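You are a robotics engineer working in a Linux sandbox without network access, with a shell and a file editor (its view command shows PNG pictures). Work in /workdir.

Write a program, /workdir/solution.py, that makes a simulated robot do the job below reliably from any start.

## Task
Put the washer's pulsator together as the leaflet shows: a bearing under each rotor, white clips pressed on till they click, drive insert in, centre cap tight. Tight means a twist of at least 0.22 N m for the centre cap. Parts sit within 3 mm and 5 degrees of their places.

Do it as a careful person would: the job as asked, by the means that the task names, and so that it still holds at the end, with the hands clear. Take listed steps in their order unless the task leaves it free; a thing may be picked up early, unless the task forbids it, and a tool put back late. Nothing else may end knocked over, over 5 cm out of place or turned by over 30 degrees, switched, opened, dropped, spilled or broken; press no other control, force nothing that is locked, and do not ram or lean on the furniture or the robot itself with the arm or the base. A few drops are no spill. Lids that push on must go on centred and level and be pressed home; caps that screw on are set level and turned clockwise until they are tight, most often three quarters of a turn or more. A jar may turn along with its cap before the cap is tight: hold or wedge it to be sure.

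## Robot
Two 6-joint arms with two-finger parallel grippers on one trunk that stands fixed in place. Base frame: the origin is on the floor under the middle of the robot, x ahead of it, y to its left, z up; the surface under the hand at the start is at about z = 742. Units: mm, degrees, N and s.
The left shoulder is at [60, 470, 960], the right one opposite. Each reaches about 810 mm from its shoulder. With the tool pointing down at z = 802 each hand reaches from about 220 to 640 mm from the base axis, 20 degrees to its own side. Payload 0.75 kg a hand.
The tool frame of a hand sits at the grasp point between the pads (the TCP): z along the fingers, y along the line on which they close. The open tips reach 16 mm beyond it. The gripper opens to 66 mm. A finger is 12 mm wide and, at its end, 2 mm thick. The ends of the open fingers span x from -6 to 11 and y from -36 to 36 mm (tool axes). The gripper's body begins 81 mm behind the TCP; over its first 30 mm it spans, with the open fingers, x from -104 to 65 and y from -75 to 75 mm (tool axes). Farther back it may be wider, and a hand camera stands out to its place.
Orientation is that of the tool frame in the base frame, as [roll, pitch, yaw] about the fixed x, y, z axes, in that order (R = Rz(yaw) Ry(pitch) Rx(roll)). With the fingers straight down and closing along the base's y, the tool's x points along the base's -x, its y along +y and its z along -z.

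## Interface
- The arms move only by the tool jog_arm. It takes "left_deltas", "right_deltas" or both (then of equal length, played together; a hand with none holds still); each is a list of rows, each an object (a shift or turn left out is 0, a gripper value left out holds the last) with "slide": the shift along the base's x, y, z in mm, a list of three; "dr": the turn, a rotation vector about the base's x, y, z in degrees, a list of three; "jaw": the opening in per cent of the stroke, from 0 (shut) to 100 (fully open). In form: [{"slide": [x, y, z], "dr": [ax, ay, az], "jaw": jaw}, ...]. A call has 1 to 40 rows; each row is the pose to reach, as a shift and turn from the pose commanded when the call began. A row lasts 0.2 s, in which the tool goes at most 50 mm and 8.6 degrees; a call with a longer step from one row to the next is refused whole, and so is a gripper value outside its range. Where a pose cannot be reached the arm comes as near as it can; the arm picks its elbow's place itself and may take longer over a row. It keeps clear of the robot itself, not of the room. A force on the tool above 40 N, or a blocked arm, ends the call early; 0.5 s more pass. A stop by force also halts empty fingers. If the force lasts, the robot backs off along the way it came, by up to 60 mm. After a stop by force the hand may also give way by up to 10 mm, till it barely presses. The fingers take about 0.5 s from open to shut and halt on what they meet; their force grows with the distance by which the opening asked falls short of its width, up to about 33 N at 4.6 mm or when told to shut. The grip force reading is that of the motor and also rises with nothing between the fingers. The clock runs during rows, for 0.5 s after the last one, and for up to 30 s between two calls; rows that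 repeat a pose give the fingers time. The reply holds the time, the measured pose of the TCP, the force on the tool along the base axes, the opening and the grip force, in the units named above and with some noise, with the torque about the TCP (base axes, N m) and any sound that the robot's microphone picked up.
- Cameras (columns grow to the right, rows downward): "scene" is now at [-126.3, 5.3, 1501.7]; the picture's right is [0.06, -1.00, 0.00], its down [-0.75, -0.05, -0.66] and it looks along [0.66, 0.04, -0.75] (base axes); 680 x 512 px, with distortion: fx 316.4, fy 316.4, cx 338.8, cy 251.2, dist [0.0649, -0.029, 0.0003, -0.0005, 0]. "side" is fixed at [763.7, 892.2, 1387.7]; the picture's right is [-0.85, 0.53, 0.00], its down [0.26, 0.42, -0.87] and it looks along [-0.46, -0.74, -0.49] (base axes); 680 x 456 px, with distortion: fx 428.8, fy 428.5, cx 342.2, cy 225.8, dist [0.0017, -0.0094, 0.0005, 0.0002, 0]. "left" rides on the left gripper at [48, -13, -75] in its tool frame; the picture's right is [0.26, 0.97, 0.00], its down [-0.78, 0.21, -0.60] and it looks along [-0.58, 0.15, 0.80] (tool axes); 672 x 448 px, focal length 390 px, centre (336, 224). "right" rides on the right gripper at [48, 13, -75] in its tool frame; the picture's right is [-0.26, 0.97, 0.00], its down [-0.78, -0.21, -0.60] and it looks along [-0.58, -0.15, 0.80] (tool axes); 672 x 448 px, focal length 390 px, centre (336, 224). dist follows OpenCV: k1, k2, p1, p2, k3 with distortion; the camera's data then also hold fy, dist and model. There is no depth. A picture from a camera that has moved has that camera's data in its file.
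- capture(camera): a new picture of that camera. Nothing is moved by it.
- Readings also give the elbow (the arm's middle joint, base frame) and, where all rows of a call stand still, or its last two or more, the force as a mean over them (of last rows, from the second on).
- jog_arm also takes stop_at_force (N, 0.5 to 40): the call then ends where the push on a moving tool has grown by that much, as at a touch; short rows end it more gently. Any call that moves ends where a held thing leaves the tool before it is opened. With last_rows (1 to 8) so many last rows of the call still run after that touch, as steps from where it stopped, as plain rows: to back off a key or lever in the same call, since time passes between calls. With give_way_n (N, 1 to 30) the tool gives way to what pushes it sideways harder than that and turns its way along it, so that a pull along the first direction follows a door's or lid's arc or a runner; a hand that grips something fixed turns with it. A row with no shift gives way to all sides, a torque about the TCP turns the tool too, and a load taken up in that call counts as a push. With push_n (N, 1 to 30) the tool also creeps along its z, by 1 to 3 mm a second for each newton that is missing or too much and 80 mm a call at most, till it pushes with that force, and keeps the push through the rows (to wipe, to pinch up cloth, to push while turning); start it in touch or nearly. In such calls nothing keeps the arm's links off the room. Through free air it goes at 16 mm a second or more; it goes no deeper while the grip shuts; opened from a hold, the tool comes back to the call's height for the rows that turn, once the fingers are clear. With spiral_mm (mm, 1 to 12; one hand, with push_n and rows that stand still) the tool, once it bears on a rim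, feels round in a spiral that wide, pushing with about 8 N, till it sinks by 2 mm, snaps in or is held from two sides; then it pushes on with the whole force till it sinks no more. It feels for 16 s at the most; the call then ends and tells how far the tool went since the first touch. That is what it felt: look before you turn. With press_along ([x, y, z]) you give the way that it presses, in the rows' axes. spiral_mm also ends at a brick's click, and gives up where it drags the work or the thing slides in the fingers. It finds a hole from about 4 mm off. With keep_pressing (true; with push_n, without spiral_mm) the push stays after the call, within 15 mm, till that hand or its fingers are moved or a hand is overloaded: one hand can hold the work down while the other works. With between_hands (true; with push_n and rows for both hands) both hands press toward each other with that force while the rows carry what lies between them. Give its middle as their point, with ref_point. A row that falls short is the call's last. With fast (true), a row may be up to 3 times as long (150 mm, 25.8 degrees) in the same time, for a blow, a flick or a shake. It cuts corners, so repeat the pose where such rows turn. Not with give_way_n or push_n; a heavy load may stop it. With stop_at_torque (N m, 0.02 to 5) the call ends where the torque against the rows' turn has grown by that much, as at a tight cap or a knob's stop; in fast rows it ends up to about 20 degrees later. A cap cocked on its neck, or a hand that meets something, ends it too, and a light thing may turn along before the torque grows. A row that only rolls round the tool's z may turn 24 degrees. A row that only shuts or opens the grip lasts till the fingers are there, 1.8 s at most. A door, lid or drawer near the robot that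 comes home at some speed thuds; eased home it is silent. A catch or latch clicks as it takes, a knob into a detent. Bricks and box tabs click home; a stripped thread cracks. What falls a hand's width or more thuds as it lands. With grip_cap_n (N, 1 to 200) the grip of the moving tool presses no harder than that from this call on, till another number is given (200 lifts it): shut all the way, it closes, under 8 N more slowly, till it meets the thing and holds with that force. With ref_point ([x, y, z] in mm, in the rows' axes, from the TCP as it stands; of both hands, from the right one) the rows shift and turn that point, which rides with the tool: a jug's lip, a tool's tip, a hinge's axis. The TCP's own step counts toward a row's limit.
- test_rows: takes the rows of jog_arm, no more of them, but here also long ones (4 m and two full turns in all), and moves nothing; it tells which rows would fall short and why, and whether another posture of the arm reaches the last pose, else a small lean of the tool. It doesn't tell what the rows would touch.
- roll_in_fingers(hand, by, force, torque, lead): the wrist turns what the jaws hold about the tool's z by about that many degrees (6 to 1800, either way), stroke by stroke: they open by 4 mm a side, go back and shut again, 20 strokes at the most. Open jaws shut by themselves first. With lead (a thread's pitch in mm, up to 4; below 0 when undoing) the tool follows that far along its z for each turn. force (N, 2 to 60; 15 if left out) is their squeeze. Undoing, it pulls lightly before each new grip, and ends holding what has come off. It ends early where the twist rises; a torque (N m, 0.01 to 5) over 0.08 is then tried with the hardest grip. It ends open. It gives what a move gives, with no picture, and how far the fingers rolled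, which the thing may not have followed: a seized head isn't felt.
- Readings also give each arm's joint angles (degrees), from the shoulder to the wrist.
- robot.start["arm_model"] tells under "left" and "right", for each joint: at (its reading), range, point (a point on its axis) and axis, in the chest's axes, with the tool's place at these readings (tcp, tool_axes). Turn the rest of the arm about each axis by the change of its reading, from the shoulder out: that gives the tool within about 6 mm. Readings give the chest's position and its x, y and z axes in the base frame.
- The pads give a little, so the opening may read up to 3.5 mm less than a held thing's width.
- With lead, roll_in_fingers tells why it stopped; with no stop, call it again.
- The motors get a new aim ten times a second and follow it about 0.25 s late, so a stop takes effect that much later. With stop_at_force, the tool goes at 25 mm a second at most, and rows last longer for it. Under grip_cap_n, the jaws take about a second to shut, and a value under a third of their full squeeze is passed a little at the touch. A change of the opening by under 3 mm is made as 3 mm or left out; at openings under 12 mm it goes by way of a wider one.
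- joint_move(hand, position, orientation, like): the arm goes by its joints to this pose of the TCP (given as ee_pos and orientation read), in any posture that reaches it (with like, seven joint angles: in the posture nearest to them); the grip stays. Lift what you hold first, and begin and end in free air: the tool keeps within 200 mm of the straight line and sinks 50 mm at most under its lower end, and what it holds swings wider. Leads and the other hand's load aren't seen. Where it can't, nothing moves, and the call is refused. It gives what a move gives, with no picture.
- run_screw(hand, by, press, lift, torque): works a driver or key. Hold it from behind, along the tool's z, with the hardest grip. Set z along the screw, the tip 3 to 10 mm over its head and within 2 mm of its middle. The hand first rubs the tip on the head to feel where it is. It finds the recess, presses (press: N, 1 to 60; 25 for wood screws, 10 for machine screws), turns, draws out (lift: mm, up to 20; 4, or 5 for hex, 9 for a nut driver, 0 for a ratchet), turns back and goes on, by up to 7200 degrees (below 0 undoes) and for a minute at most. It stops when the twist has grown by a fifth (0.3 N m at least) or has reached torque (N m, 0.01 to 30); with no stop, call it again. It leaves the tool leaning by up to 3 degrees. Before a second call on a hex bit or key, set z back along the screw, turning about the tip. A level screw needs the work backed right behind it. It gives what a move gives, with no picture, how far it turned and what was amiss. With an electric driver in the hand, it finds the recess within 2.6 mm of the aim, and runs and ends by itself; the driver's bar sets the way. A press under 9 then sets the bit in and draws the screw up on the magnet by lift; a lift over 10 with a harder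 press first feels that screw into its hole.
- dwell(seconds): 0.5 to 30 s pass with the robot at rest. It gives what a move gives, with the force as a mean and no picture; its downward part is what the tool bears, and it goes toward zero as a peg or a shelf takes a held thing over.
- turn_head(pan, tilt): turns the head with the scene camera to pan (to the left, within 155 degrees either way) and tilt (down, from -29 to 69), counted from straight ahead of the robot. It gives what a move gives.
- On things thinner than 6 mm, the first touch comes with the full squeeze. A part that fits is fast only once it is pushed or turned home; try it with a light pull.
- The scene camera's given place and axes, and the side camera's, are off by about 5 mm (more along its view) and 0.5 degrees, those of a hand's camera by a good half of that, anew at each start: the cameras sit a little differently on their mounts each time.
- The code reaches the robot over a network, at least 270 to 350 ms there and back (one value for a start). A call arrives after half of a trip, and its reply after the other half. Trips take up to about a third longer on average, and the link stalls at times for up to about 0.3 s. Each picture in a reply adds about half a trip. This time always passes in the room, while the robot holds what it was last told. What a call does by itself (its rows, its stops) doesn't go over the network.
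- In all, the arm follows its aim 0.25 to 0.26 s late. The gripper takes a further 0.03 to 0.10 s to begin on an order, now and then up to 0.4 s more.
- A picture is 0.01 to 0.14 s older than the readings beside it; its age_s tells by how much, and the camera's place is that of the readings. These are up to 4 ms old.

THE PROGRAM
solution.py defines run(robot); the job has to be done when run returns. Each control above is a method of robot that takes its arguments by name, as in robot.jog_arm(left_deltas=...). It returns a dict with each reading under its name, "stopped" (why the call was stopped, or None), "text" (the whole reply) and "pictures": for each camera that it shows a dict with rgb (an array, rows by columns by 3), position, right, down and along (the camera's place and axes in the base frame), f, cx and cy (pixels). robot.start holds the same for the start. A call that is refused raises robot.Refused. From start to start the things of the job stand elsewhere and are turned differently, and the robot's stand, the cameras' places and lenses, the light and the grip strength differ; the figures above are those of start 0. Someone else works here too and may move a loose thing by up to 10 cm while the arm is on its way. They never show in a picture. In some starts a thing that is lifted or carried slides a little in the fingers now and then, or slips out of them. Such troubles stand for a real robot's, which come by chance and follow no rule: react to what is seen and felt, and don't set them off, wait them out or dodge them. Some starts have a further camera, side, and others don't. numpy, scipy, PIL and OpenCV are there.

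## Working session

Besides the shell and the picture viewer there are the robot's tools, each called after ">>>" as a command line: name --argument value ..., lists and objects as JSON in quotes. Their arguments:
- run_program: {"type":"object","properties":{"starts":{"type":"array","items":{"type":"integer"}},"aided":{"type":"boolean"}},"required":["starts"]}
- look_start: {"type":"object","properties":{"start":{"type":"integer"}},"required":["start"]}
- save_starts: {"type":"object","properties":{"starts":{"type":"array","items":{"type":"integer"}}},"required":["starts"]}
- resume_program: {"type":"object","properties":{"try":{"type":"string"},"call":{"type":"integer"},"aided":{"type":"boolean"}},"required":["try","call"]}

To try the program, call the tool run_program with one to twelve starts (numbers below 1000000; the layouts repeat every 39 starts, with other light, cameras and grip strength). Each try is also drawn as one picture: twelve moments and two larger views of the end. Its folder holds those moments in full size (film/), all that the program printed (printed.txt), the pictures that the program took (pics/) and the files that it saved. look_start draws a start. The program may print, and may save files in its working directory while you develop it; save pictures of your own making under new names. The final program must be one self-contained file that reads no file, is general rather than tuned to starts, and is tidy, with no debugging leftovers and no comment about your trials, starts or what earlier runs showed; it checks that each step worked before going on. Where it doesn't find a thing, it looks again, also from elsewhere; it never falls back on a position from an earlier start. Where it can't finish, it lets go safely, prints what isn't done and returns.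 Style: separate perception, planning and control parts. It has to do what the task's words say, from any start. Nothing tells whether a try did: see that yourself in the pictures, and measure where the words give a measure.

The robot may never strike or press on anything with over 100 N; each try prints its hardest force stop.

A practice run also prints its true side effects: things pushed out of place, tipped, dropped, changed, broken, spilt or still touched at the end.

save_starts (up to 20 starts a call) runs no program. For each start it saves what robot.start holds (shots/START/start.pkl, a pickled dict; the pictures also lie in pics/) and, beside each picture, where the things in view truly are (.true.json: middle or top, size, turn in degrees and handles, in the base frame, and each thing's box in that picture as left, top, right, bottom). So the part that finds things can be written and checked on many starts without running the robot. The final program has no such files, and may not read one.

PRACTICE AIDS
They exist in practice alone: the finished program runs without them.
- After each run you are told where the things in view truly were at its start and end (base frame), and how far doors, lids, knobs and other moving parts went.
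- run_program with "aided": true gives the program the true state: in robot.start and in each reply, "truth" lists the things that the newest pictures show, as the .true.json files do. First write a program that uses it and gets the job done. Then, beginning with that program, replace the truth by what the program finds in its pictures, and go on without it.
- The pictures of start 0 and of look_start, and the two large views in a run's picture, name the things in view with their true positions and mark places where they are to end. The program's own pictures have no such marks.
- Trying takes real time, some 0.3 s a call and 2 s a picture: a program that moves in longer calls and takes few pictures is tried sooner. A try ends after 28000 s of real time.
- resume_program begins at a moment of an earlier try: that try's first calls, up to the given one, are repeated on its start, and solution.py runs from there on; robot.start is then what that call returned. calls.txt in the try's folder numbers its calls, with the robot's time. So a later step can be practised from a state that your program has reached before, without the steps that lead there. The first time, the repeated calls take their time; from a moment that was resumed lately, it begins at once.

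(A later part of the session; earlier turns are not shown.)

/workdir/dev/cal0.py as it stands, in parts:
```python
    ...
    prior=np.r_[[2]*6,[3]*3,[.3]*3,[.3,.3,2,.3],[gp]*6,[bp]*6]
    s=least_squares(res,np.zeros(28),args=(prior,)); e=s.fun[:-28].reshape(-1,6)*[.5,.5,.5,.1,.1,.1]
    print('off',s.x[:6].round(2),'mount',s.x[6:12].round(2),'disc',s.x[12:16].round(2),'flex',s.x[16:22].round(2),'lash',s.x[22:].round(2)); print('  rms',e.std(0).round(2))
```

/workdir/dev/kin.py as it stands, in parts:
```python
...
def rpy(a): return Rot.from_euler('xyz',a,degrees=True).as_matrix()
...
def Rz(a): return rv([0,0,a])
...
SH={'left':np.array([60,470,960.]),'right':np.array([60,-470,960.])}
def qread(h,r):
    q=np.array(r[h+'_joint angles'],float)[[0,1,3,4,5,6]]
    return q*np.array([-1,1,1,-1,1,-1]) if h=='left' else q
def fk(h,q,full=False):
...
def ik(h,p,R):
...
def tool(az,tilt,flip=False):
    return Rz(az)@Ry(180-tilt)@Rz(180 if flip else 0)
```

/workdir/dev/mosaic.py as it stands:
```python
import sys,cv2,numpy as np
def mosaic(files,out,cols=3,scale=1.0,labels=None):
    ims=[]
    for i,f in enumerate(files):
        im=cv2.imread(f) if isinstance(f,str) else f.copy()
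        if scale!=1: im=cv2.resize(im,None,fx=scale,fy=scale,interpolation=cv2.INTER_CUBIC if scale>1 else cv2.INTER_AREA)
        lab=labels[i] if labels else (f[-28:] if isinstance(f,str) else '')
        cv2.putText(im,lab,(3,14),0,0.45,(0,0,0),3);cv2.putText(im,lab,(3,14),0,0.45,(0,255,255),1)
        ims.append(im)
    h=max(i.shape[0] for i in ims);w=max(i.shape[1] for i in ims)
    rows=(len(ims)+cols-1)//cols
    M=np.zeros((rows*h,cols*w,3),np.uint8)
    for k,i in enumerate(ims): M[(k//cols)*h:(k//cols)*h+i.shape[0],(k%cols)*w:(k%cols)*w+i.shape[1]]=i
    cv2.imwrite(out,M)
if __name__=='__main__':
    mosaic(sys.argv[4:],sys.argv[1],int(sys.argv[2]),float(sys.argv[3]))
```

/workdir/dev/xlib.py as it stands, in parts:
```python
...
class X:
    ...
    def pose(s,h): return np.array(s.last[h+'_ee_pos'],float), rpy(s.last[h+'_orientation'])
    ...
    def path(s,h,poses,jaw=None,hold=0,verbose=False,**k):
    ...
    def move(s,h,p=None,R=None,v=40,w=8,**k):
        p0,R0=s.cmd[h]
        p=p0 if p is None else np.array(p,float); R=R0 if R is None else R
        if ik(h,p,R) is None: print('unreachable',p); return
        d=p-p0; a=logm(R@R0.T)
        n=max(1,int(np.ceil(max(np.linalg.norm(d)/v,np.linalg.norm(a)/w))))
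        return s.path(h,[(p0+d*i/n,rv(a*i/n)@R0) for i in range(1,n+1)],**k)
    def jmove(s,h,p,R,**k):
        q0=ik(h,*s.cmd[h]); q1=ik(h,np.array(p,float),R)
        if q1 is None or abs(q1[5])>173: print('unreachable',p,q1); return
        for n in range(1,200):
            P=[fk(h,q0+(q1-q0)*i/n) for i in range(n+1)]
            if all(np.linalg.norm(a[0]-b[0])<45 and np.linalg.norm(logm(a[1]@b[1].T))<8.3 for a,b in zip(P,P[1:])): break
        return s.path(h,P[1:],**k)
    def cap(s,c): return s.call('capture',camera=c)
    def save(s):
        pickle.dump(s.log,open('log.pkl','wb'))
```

View /workdir/tmp/m.png

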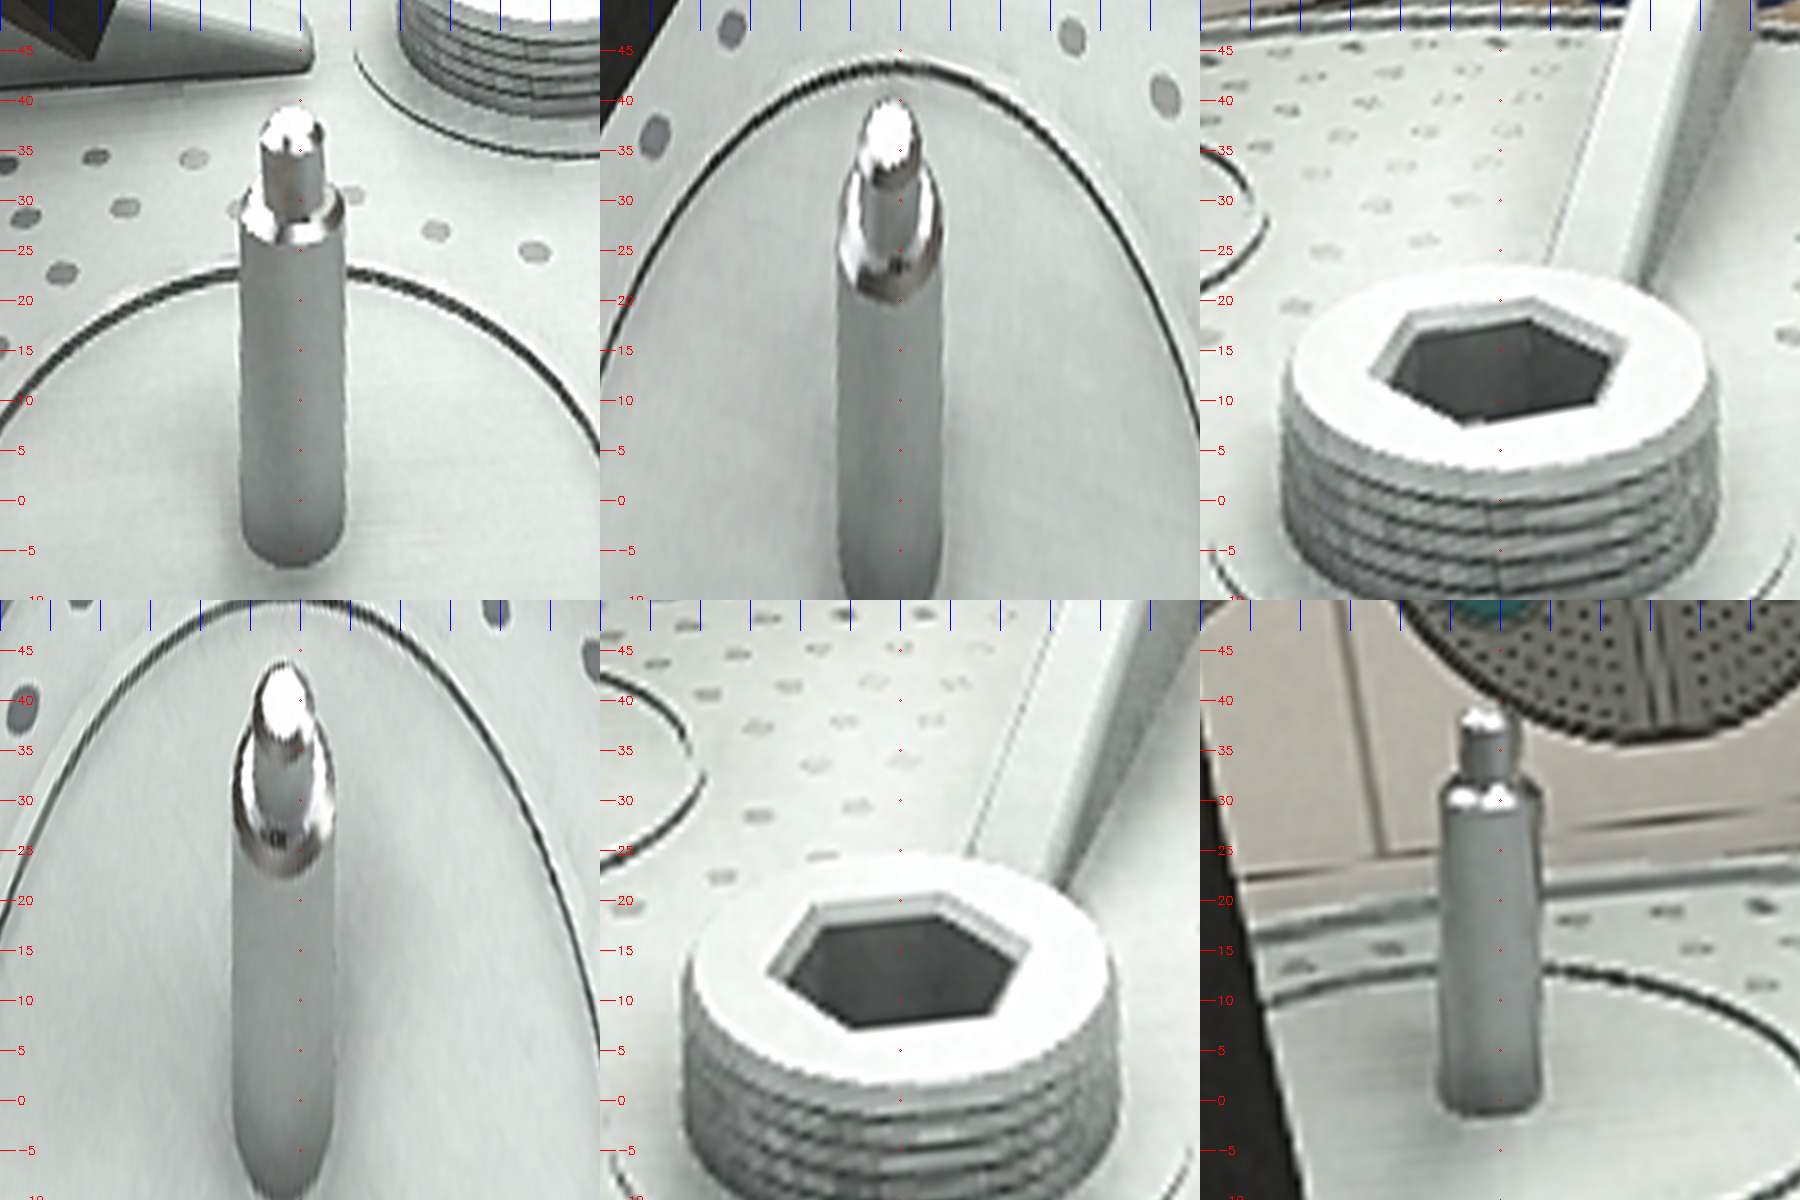

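```bash
cd /workdir; sed -i 's/(Rd@o+/(Rd@o*(1+x[28])+/; s/\[bp\]\*6\]/[bp]*6,0.1]/; s/np.zeros(28)/np.zeros(29)/; s/:-28\]/:-29]/; s/s.x\[22:\].round(2)/s.x[22:].round(3)/' dev/cal0.py; python3 dev/cal0.py | tail -6
cat > dev/crop1.py <<'E'
from dots2 import *
from mosaic import mosaic
V=pickle.load(open('tmp/V.pkl','rb'))
def hor(v,c,z,w,s,rot=0):
    rgb,o,R=v[:3]
    a,b=np.meshgrid(np.arange(-w,w,1/s),np.arange(w,-w,-1/s))
    X=np.dstack([c[0]+a,c[1]+b,0*a+z])@Rz(rot).T; P=(X-o)@R
    return cv2.remap(rgb[...,::-1],(P[...,0]/P[...,2]*389.5+335.5).astype('f4'),(P[...,1]/P[...,2]*389.5+223.5).astype('f4'),cv2.INTER_CUBIC)
def avg(c,z,w,s,g,views=V):
    A=np.array([hor(v,c,z,w,s,r) for v in views for r in(0,120,240)],'f4'); A[A.mean(3)<50]=np.nan
    im=np.nan_to_num(np.nanmedian(A,0)).astype('u1').copy()
    for i in range(-w,w,g):
        for j in range(-w,w,g): cv2.circle(im,(int((i+w)*s),int((j+w)*s)),2 if i==j==0 else 1,(0,0,255),-1)
    return im
mosaic([avg([90,0],0,60,5,10),avg([90,0],37.5,10,30,2),avg([0,0],13,25,12,5),avg([135,0],0,15,20,5,V[8:17]),avg([135,0],3,15,20,5,V[8:17]),avg([0,0],11.5,25,12,5)],'tmp/m.png',3)
E
python3 dev/crop1.py 2>/dev/null
```

```text
off [-1.4  -0.76  0.9   1.48 -2.56 -0.99] mount [-2.13  2.07  5.55  0.03 -0.11 -0.04] disc [ 1.12 -0.85  2.6  -0.74] flex [-0.  0.  0.  0. -0. -0.] lash [ 0.     0.    -0.    -0.     0.    -0.    -0.047]
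  rms [0.6  0.63 0.7  0.03 0.04 0.06]
off [-1.4  -1.32  0.92  1.48 -2.59 -0.95] mount [-2.04  2.1   5.66  0.03 -0.03 -0.04] disc [ 0.88 -0.63  2.76 -0.77] flex [ 0.    0.58  0.07  0.28  0.11 -0.03] lash [ 0.     0.    -0.     0.    -0.    -0.    -0.048]
  rms [0.6  0.64 0.52 0.06 0.05 0.05]
off [-1.42 -1.33  1.13  1.49 -2.56 -0.97] mount [-2.1   2.02  5.98  0.04 -0.04 -0.04] disc [ 0.73 -0.5   2.63 -0.76] flex [-0.    0.5  -0.11  0.31  0.11 -0.01] lash [ 0.046  0.01  -0.045 -0.007 -0.033  0.011 -0.047]
  rms [0.5  0.51 0.44 0.07 0.05 0.07]
```

View /workdir/tmp/m.png

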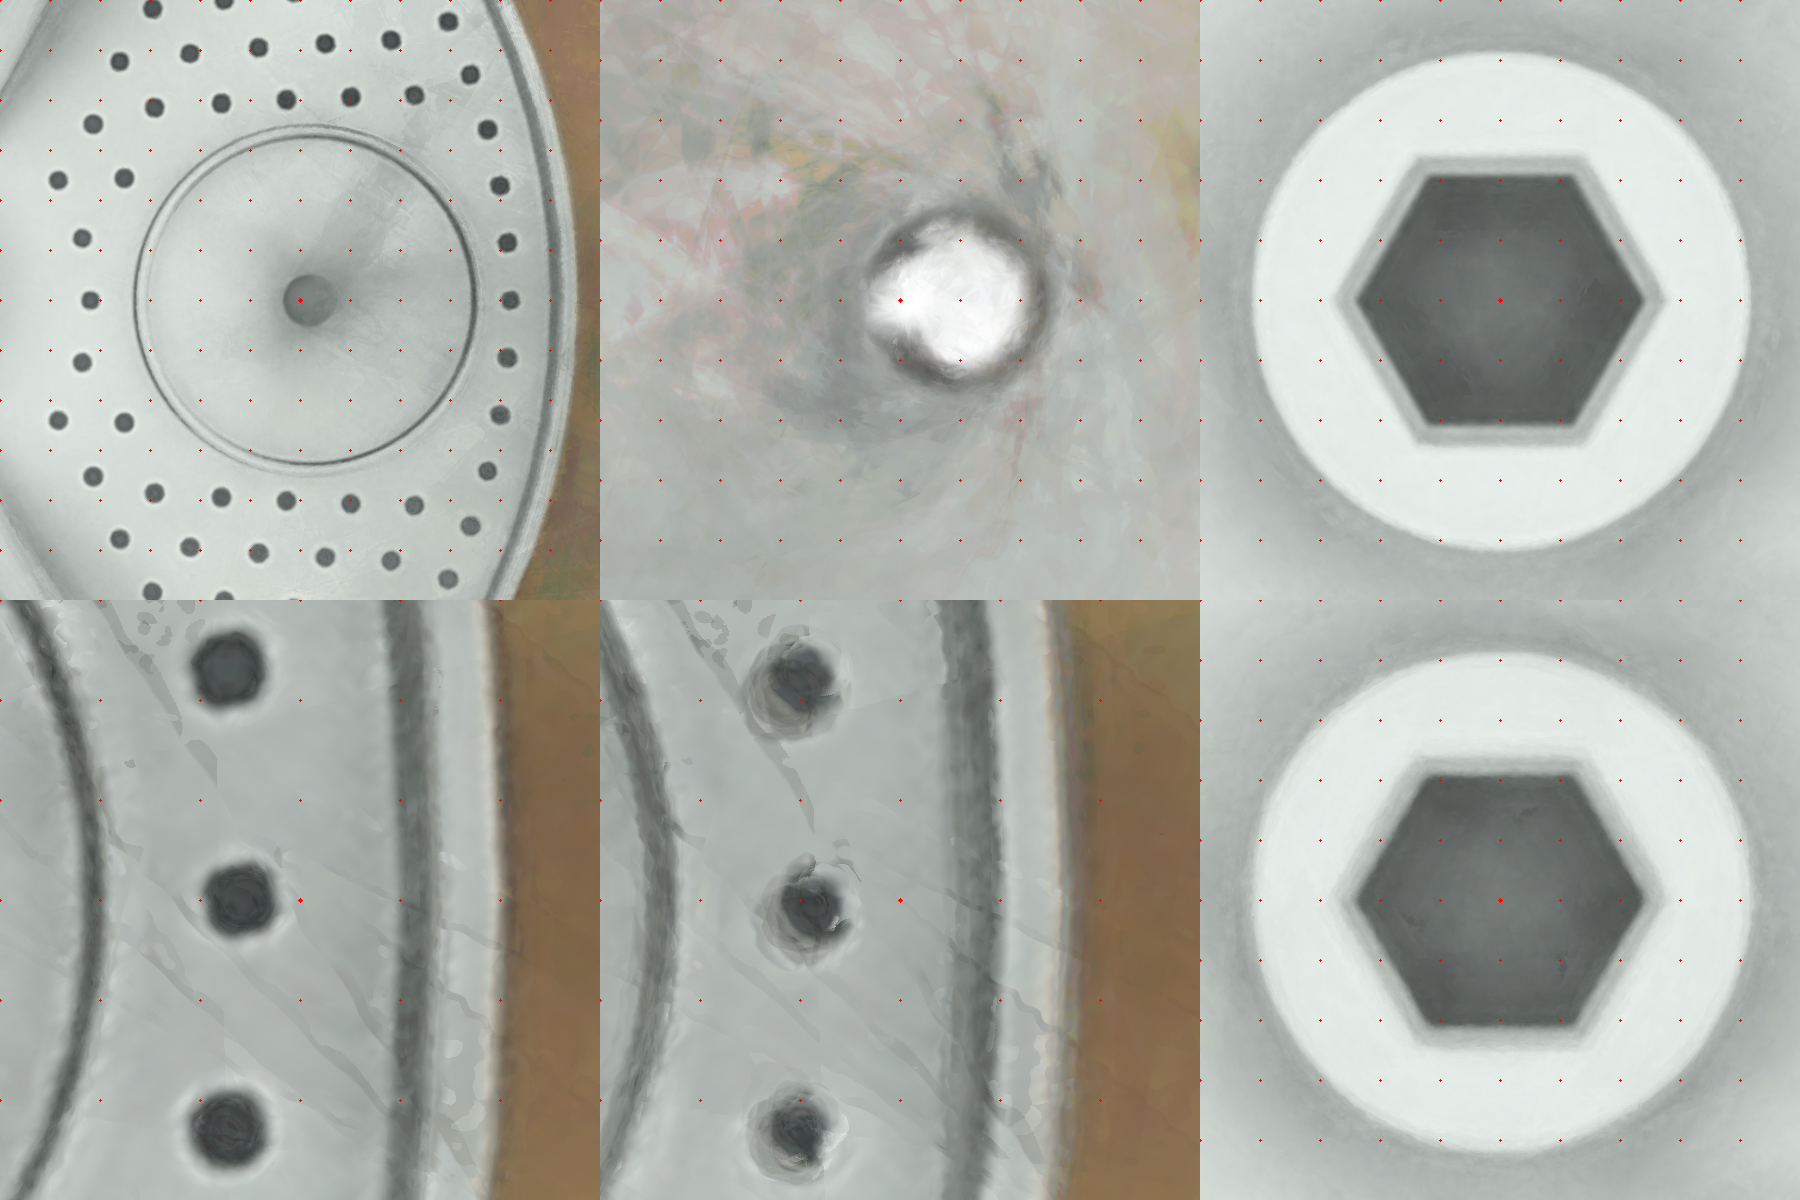

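```bash
cd /workdir
python3 - <<'E'
import sys,pickle; sys.path.insert(0,'dev')
from kin import *
L=pickle.load(open('runs/005_start6/log.pkl','rb')); h='left'
A=[]
for n,k,r,cmd in L[43:89]:
    p=np.array(r[h+'_ee_pos']);R=rpy(r[h+'_orientation']);q=ik(h,p,R);_,_,J=fk(h,q,True)
    tau=J[:3].T@r[h+'_force']/1000+J[3:].T@r[h+'_torque']
    A.append(np.r_[q-ik(h,*cmd[h]),tau])
A=np.array(A)
for j in range(6):
    c=np.polyfit(A[:,j],A[:,6+j],1); print(j,'Nm/rad',np.degrees(c[0]).round(1),'zero at',(-c[1]/c[0]).round(2),'res',(A[:,6+j]-np.polyval(c,A[:,j])).std().round(3),'range',A[:,j].min().round(2),A[:,j].max().round(2),A[:,6+j].min().round(2),A[:,6+j].max().round(2))
for s in range(0,39,6):
    d=pickle.load(open(f'shots/{s}/start.pkl','rb'))
    for h in SH:
        m=d['arm_model'][h]; R=np.array(m['tool_axes']).T; pc=d['pictures'][h]; p=np.array(d[h+'_ee_pos'])
        print(s,h,(R.T@(pc['position']-p)).round(1),(R.T@pc['along']).round(4),(R.T@pc['right']).round(4),d['chest position'])
E
```

```text
0 Nm/rad 8.3 zero at 0.34 res 0.178 range 0.09 0.63 -0.31 0.45
1 Nm/rad 17.5 zero at -0.62 res 0.548 range -0.93 1.23 -0.9 1.61
2 Nm/rad 176.1 zero at 0.41 res 0.584 range -0.21 1.02 -2.18 2.0
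3 Nm/rad 5.4 zero at -0.69 res 0.095 range -0.58 -0.46 -0.18 0.28
4 Nm/rad -93.7 zero at -0.14 res 0.478 range -0.48 0.38 -1.16 1.0
5 Nm/rad 3.1 zero at 0.75 res 0.023 range -0.02 1.24 -0.04 0.06
0 left [ 48.8 -13.2 -74.8] [-0.576   0.1539  0.8029] [ 0.2558  0.9667 -0.0019] [-0.1, -0.1, 959.9]
0 right [ 48.   13.3 -74.4] [-0.5759 -0.1515  0.8034] [-0.2564  0.9666 -0.0016] [-0.1, -0.1, 959.9]
6 left [ 48.8 -13.3 -74.8] [-0.5779  0.1529  0.8017] [2.558e-01 9.668e-01 1.000e-04] [0.0, -0.1, 960.0]
6 right [ 47.7  13.5 -74.8] [-0.5781 -0.1527  0.8017] [-2.562e-01  9.666e-01 -6.000e-04] [0.0, -0.1, 960.0]
12 left [ 48.8 -13.2 -74.7] [-0.5765  0.1532  0.8026] [ 2.564e-01  9.666e-01 -4.000e-04] [-0.1, -0.1, 960.2]
12 right [ 47.8  13.4 -74.7] [-0.5768 -0.1526  0.8026] [-2.556e-01  9.669e-01  1.000e-04] [-0.1, -0.1, 960.2]
18 left [ 48.8 -13.1 -74.9] [-0.5763  0.1533  0.8028] [0.2572 0.9664 0.    ] [0.1, 0.1, 959.9]
18 right [ 47.9  13.3 -74.5] [-0.5764 -0.1521  0.8029] [-2.549e-01  9.670e-01  2.000e-04] [0.1, 0.1, 959.9]
24 left [ 48.8 -13.2 -74.8] [-0.577   0.1526  0.8024] [0.2573 0.9664 0.0012] [0.1, -0.0, 960.1]
24 right [ 47.9  13.3 -74.5] [-0.5774 -0.1533  0.8019] [-2.552e-01  9.669e-01  9.000e-04] [0.1, -0.0, 960.1]
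30 left [ 48.8 -13.3 -74.9] [-0.5772  0.1526  0.8021] [2.564e-01 9.665e-01 6.000e-04] [-0.0, -0.0, 959.8]
30 right [ 47.6  13.6 -74.8] [-0.5774 -0.1524  0.8021] [-2.552e-01  9.669e-01 -1.000e-04] [-0.0, -0.0, 959.8]
36 left [ 48.7 -13.1 -75.1] [-0.5775  0.1539  0.8017] [ 2.569e-01  9.664e-01 -6.000e-04] [-0.0, -0.1, 960.1]
36 right [ 47.5  13.3 -75.1] [-0.5778 -0.1514  0.802 ] [-0.2551  0.9668 -0.0012] [-0.0, -0.1, 960.1]
```

```bash
cd /workdir; cat > dev/x3.py <<'E'
def run(robot):
    x=X(robot); x.quiet=True
    T={t['name']:t for t in robot.start['truth']}
    b=T['pulsator parts board']; tz=b['foot_top_z'][0]; c=np.array(b['centre'][:2]+[tz]); Rd=Rz(b['yaw']+90)
    if abs(c[0]-461)<1:
        x.jmove('left',[330,170,1000],tool(-90,50),hold=2)
        for az in (0,-90):
            x.jmove('right',[370,-100,920],tool(az,0),hold=2); x.cap('left')
        x.jmove('right',[370,-100,920],tool(0,0),hold=2)
        x.jmove('right',[350,60,960],tool(0,0),hold=2); x.cap('left')
        x.jmove('right',[350,30,960],tool(-90,0),hold=2,jaw=40); x.cap('left')
    x.jmove('right',[230,-470,960],tool(0,0))
    h='left'
    p=c+Rd@[-55,178,0]; az=np.degrees(np.arctan2(p[1]-470,p[0]-60))
    for P,R in ((p,tool(az,0)),(c+Rd@[125,170,0],tool(az+160,-30))):
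        x.jmove(h,P+[0,0,150],R,jaw=0)
        x.move(h,P+[0,0,50],hold=2)
        for i in range(22):
            r=x.move(h,P+[0,0,50-8*i],hold=1)
            if r['stopped'] or np.linalg.norm(r['left_force'])>27: break
        x.move(h,P+[0,0,150],v=20)
    x.save()
E
cat dev/kin.py dev/xlib.py dev/x3.py > solution.py
```

```text
(no output)
```

>>> run_program --starts '[0,3]' --aided true

```text
start 0: the program ran to its end; ended at 58 s after 32 calls; force stops 0; side effects: none; picture: runs/006_start0/film.png
truly, at the start (base frame, mm): rotor bearing middle [408.0, 220.0, 762.0], turned -102.0 degrees; small rotor middle [426.0, 378.0, 765.0], turned -156.0 degrees; rotor bearing middle [496.0, 201.0, 762.0], turned -102.0 degrees; small rotor middle [662.0, 139.0, 764.0], turned 144.0 degrees; rotor bearing middle [584.0, 182.0, 762.0], turned -102.0 degrees; small rotor middle [649.0, 368.0, 765.0], turned -30.0 degrees; drive insert middle [317.0, -441.0, 752.0], turned -175.0 degrees; rotor clip middle [599.0, -229.0, 749.0], turned 53.0 degrees; rotor clip middle [206.0, -291.0, 749.0], turned -27.0 degrees; rotor clip middle [428.0, -470.0, 752.0], turned -134.0 degrees; centre cap middle [390.0, -334.0, 770.0], turned -68.0 degrees; pulsator disc middle [461.0, -11.0, 788.0], turned -102.0 degrees; pulsator parts board middle [461.0, -11.0, 755.0], turned -102.0 degrees; teal t-shirt middle [659.0, -419.0, 772.0], its own corners (two of the hem, then the upper outer ends) [[716.0, -415.0, 744.0], [691.0, -474.0, 744.0], [647.0, -519.0, 744.0], [618.0, -394.0, 743.0]], the middle of its top edge [653.0, -473.0, 770.0], 21% lying open
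truly, at the end (base frame, mm): rotor bearing middle [408.0, 220.0, 762.0], turned -102.0 degrees; small rotor middle [426.0, 377.0, 765.0], turned -156.0 degrees; rotor bearing middle [496.0, 201.0, 762.0], turned -102.0 degrees; small rotor middle [664.0, 138.0, 763.0], turned 145.0 degrees; rotor bearing middle [584.0, 182.0, 762.0], turned -102.0 degrees; small rotor middle [649.0, 368.0, 765.0], turned -30.0 degrees; drive insert middle [317.0, -441.0, 752.0], turned -175.0 degrees; rotor clip middle [599.0, -229.0, 749.0], turned 53.0 degrees; rotor clip middle [206.0, -291.0, 749.0], turned -27.0 degrees; rotor clip middle [428.0, -470.0, 752.0], turned -134.0 degrees; centre cap middle [390.0, -334.0, 770.0], turned -68.0 degrees; pulsator disc middle [461.0, -11.0, 788.0], turned -102.0 degrees; pulsator parts board middle [461.0, -11.0, 755.0], turned -102.0 degrees; pulsator leaflet middle [784.0, -99.0, 875.0], turned -106.0 degrees
unreachable [350, 60, 960] None
unreachable [350, 30, 960] None

start 3: the program ran to its end; ended at 40 s after 24 calls; force stops 0; side effects: none; picture: runs/006_start3/film.png
truly, at the start (base frame, mm): rotor bearing middle [430.0, 222.0, 768.0], turned -91.0 degrees; small rotor middle [397.0, 425.0, 771.0], turned 179.0 degrees; rotor bearing middle [520.0, 220.0, 768.0], turned -91.0 degrees; small rotor middle [568.0, 311.0, 771.0], turned -27.0 degrees; rotor bearing middle [610.0, 218.0, 768.0], turned -91.0 degrees; small rotor middle [587.0, 414.0, 771.0], turned 9.0 degrees; drive insert middle [600.0, -308.0, 774.0], turned -93.0 degrees; rotor clip middle [365.0, -296.0, 767.0], turned -118.0 degrees; rotor clip middle [324.0, -354.0, 755.0], turned -42.0 degrees; rotor clip middle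 [711.0, 151.0, 755.0], turned 23.0 degrees; centre cap middle [564.0, -380.0, 776.0], turned 164.0 degrees; pulsator disc middle [524.0, 5.0, 793.0], turned -91.0 degrees; pulsator parts board middle [524.0, 5.0, 761.0], turned -91.0 degrees
truly, at the end (base frame, mm): rotor bearing middle [430.0, 222.0, 768.0], turned -91.0 degrees; small rotor middle [397.0, 425.0, 771.0], turned 179.0 degrees; rotor bearing middle [520.0, 220.0, 768.0], turned -91.0 degrees; small rotor middle [568.0, 311.0, 771.0], turned -27.0 degrees; rotor bearing middle [610.0, 218.0, 768.0], turned -91.0 degrees; small rotor middle [587.0, 414.0, 771.0], turned 9.0 degrees; drive insert middle [601.0, -308.0, 774.0], turned -93.0 degrees; rotor clip middle [365.0, -296.0, 767.0], turned -118.0 degrees; rotor clip middle [324.0, -354.0, 755.0], turned -42.0 degrees; rotor clip middle [711.0, 151.0, 755.0], turned 23.0 degrees; centre cap middle [564.0, -380.0, 776.0], turned 164.0 degrees; pulsator disc middle [525.0, 5.0, 793.0], turned -91.0 degrees; pulsator parts board middle [525.0, 5.0, 761.0], turned -91.0 degrees; pulsator leaflet middle [860.0, -22.0, 881.0], turned -90.0 degrees
```

```bash
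cd /workdir; ls runs; python3 - <<'E' | tr -s ' '
import sys,pickle,glob; sys.path.insert(0,'dev')
from kin import *
h='left'
for f in sorted(glob.glob('runs/00[67]*/log.pkl')):
  L=pickle.load(open(f,'rb'))
  for i,(n,k,r,cmd) in enumerate(L):
    if 'left_deltas' not in k or cmd[h][0][2]>800 or (i%2 and not r['stopped']): continue
    p=np.array(r[h+'_ee_pos']);q=qread(h,r);_,_,J=fk(h,q,True); qc=ik(h,*cmd[h])
    print(cmd[h][0][2],p,(q-qc).round(1) if qc is not None else None,r[h+'_force'],r[h+'_torque'],(J[:3].T@r[h+'_force']/1000).round(1)[:5],r['stopped'] or '')
E
python3 dev/mosaic.py tmp/m.png 2 1 $(ls runs/006*0/pics/*_left.png | tail -4)
```

```text
002_start1
004_start0
005_start6
006_start0
006_start3
792.0 [444.8 176.2 799.3] [ 0.6 -1. 0.3 -1.1 0.3 0.8] [1.4, -1.1, 2.1] [0.07, 0.12, 0.01] [-0. -1.3 -1.2 -0. -0.4] 
776.0 [445.2 175.9 783.4] [ 0.6 -0.9 0.3 -1.1 0.3 0.8] [0.7, -1.0, 1.8] [0.07, 0.1, 0.01] [-0.2 -1.1 -0.9 -0.1 -0.2] 
760.0 [445. 176.4 769.7] [ 0.6 -1.4 0.7 -1.1 0.3 0.9] [-1.0, 0.8, 6.4] [0.09, 0.12, -0.01] [ 0. -2.9 -1.1 -0. 0.2] 
744.0 [448.4 173.8 769.7] [ 0.6 -3.3 0.8 -1.1 0.9 0.9] [-7.9, 6.8, 26.8] [0.29, 0.34, 0.03] [ 0.3 -11.1 -2.7 0.1 1.9] 
792.0 [616.3 129.7 797.5] [-0.6 -0.9 0.2 2.6 0.8 -2.5] [2.3, -1.0, 2.4] [0.09, 0.11, -0.05] [ 0.2 -2. -1.6 -0.1 -0.6] 
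776.0 [613.8 131. 775.3] [-0.6 -0.5 0.5 2.8 0.9 -2.6] [-9.0, 4.6, 1.6] [0.1, 0.08, -0.07] [-0.5 0.8 2.3 0.1 1.7] 
760.0 [615.2 130.1 763.5] [-0.5 -0.8 0.4 2.7 0.8 -2.7] [-7.6, 4.4, 4.5] [0.06, 0.11, -0.03] [-0.1 -1.2 1. 0. 1.2] 
744.0 [620.5 126.9 763.2] [-0.5 -2. 0.3 2.3 0.7 -2.7] [-11.0, 5.0, 13.9] [-0.01, 0.08, -0.03] [-1. -6.7 -1.6 -0.5 1.1] 
728.0 [625.7 124.2 763. ] [-0.5 -3.4 0.4 2.2 0.5 -2.8] [-11.5, 6.5, 20.9] [0.01, 0.07, -0.04] [ -0.3 -11.2 -3.9 -0.6 0.6] 
798.0 [472.1 186. 804.3] [ 0.5 -0.8 0.3 -0.7 0.4 0.6] [-0.2, -0.2, 2.1] [0.12, 0.13, 0.0] [-0.1 -1. -0.5 -0.1 0. ] 
782.0 [471.3 186.4 788.2] [ 0.5 -1. 0.7 -0.7 0.2 0.6] [1.6, -0.3, 2.1] [0.15, 0.12, -0.03] [ 0.3 -1.3 -1.1 0.1 -0.3] 
766.0 [472. 185.9 777. ] [ 0.5 -1.6 0.8 -0.7 0.5 0.7] [0.4, 1.0, 14.6] [0.2, 0.33, -0.03] [ 0.5 -7.3 -3.6 0.2 0. ] 
750.0 [475.8 183.1 776.9] [ 0.4 -3.5 0.9 -0.8 0.9 0.7] [-6.6, 5.0, 27.8] [0.36, 0.45, 0.0] [ 0.2 -12.5 -4.2 0. 1.5] 
798.0 [651.6 174.5 801.1] [-0.3 0. -1. 2.5 1.4 -2.3] [1.7, -1.0, 3.2] [0.1, 0.16, -0.08] [-0.1 -2.4 -1.7 -0.2 -0.6] 
782.0 [650.1 174.8 784.5] [-0.3 -0.4 -0.1 2.4 1. -2.2] [-1.2, 0.7, 2.1] [0.1, 0.13, -0.03] [ 0.1 -1.1 -0.4 -0. 0.1] 
766.0 [650. 174.6 771.9] [-0.3 -0.9 0.5 2.3 0.8 -2. ] [0.5, 0.2, 3.1] [0.09, 0.17, -0.09] [ 0.3 -2.1 -1.2 -0.1 -0.3] 
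750.0 [654.5 172.2 771.5] [-0.3 -2.3 0.4 2.1 0.8 -2.3] [-10.4, 5.4, 13.8] [0.07, 0.15, -0.06] [ 0.1 -6.9 -1.9 -0.3 1. ] 
734.0 [659.5 169.5 771.3] [-0.3 -3.7 0.5 1.9 0.5 -2.3] [-12.6, 6.3, 20.4] [0.03, 0.12, -0.08] [ -0. -11. -3.8 -0.6 0.8] 
```

View /workdir/tmp/m.png

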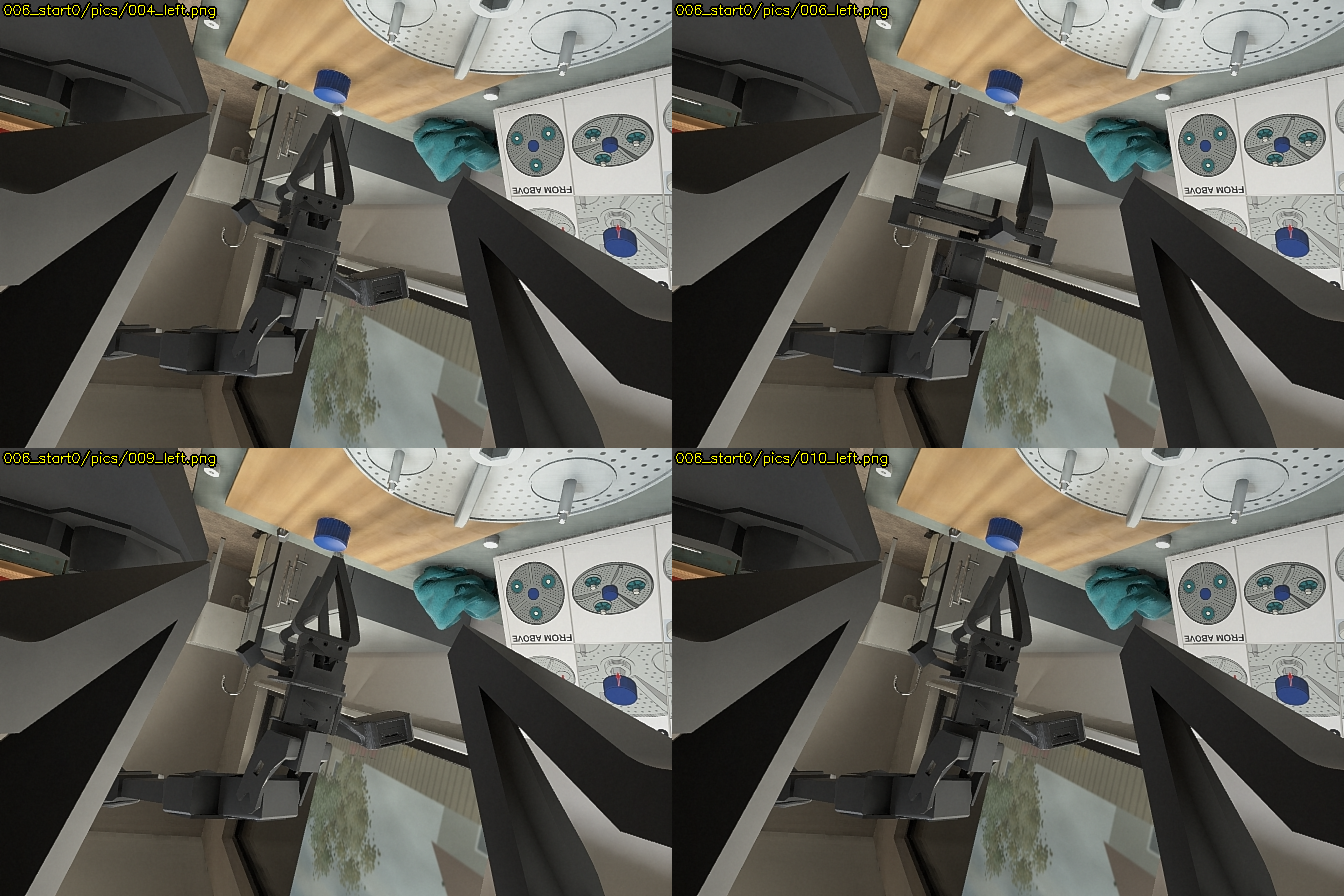

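```bash
cd /workdir
python3 - <<'E'
import sys,json,cv2,pickle; sys.path.insert(0,'dev')
from kin import *
from mosaic import mosaic
# top views of the scene camera at trunk-plate height and at table height
def top(s,z,x0=0,x1=1000,y0=-700,y1=700,k=0.7):
    d=pickle.load(open(f'shots/{s}/start.pkl','rb'))['pictures']['scene']
    Y,X=np.meshgrid(np.arange(y1,y0,-1/k),np.arange(x1,x0,-1/k)); P=(np.dstack([X,Y,0*X+z])-d['position'])@np.array([d['right'],d['down'],d['along']]).T
    u=P[...,:2]/P[...,2:]; r2=(u**2).sum(2,keepdims=True); u=u*(1+d['dist'][0]*r2+d['dist'][1]*r2**2)
    im=cv2.remap(d['rgb'][...,::-1],(u[...,0]*d['f']+d['cx']-.5).astype('f4'),(u[...,1]*d['fy']+d['cy']-.5).astype('f4'),cv2.INTER_CUBIC)
    for x in range(x0,x1,50):
        for y in range(y0,y1,100): cv2.circle(im,(int((y1-y)*k),int((x1-x)*k)),2 if x%200==0 else 1,(0,0,255),-1)
    return im
mosaic([top(2,833),top(19,833)],'tmp/m.png',2)
P='runs/004_start0/pics/'
mosaic([cv2.imread(P+f'{n}_right.png')[80:300,140:540] for n in('010','017','019')]+[cv2.imread(P+'043_left.png')[80:300,140:540]],'tmp/m2.png',2,2.2)
print({pickle.load(open(f'shots/{s}/start.pkl','rb'))['pictures']['scene'].get('model') for s in range(39)})
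E
```

```text
{'radial'}
```

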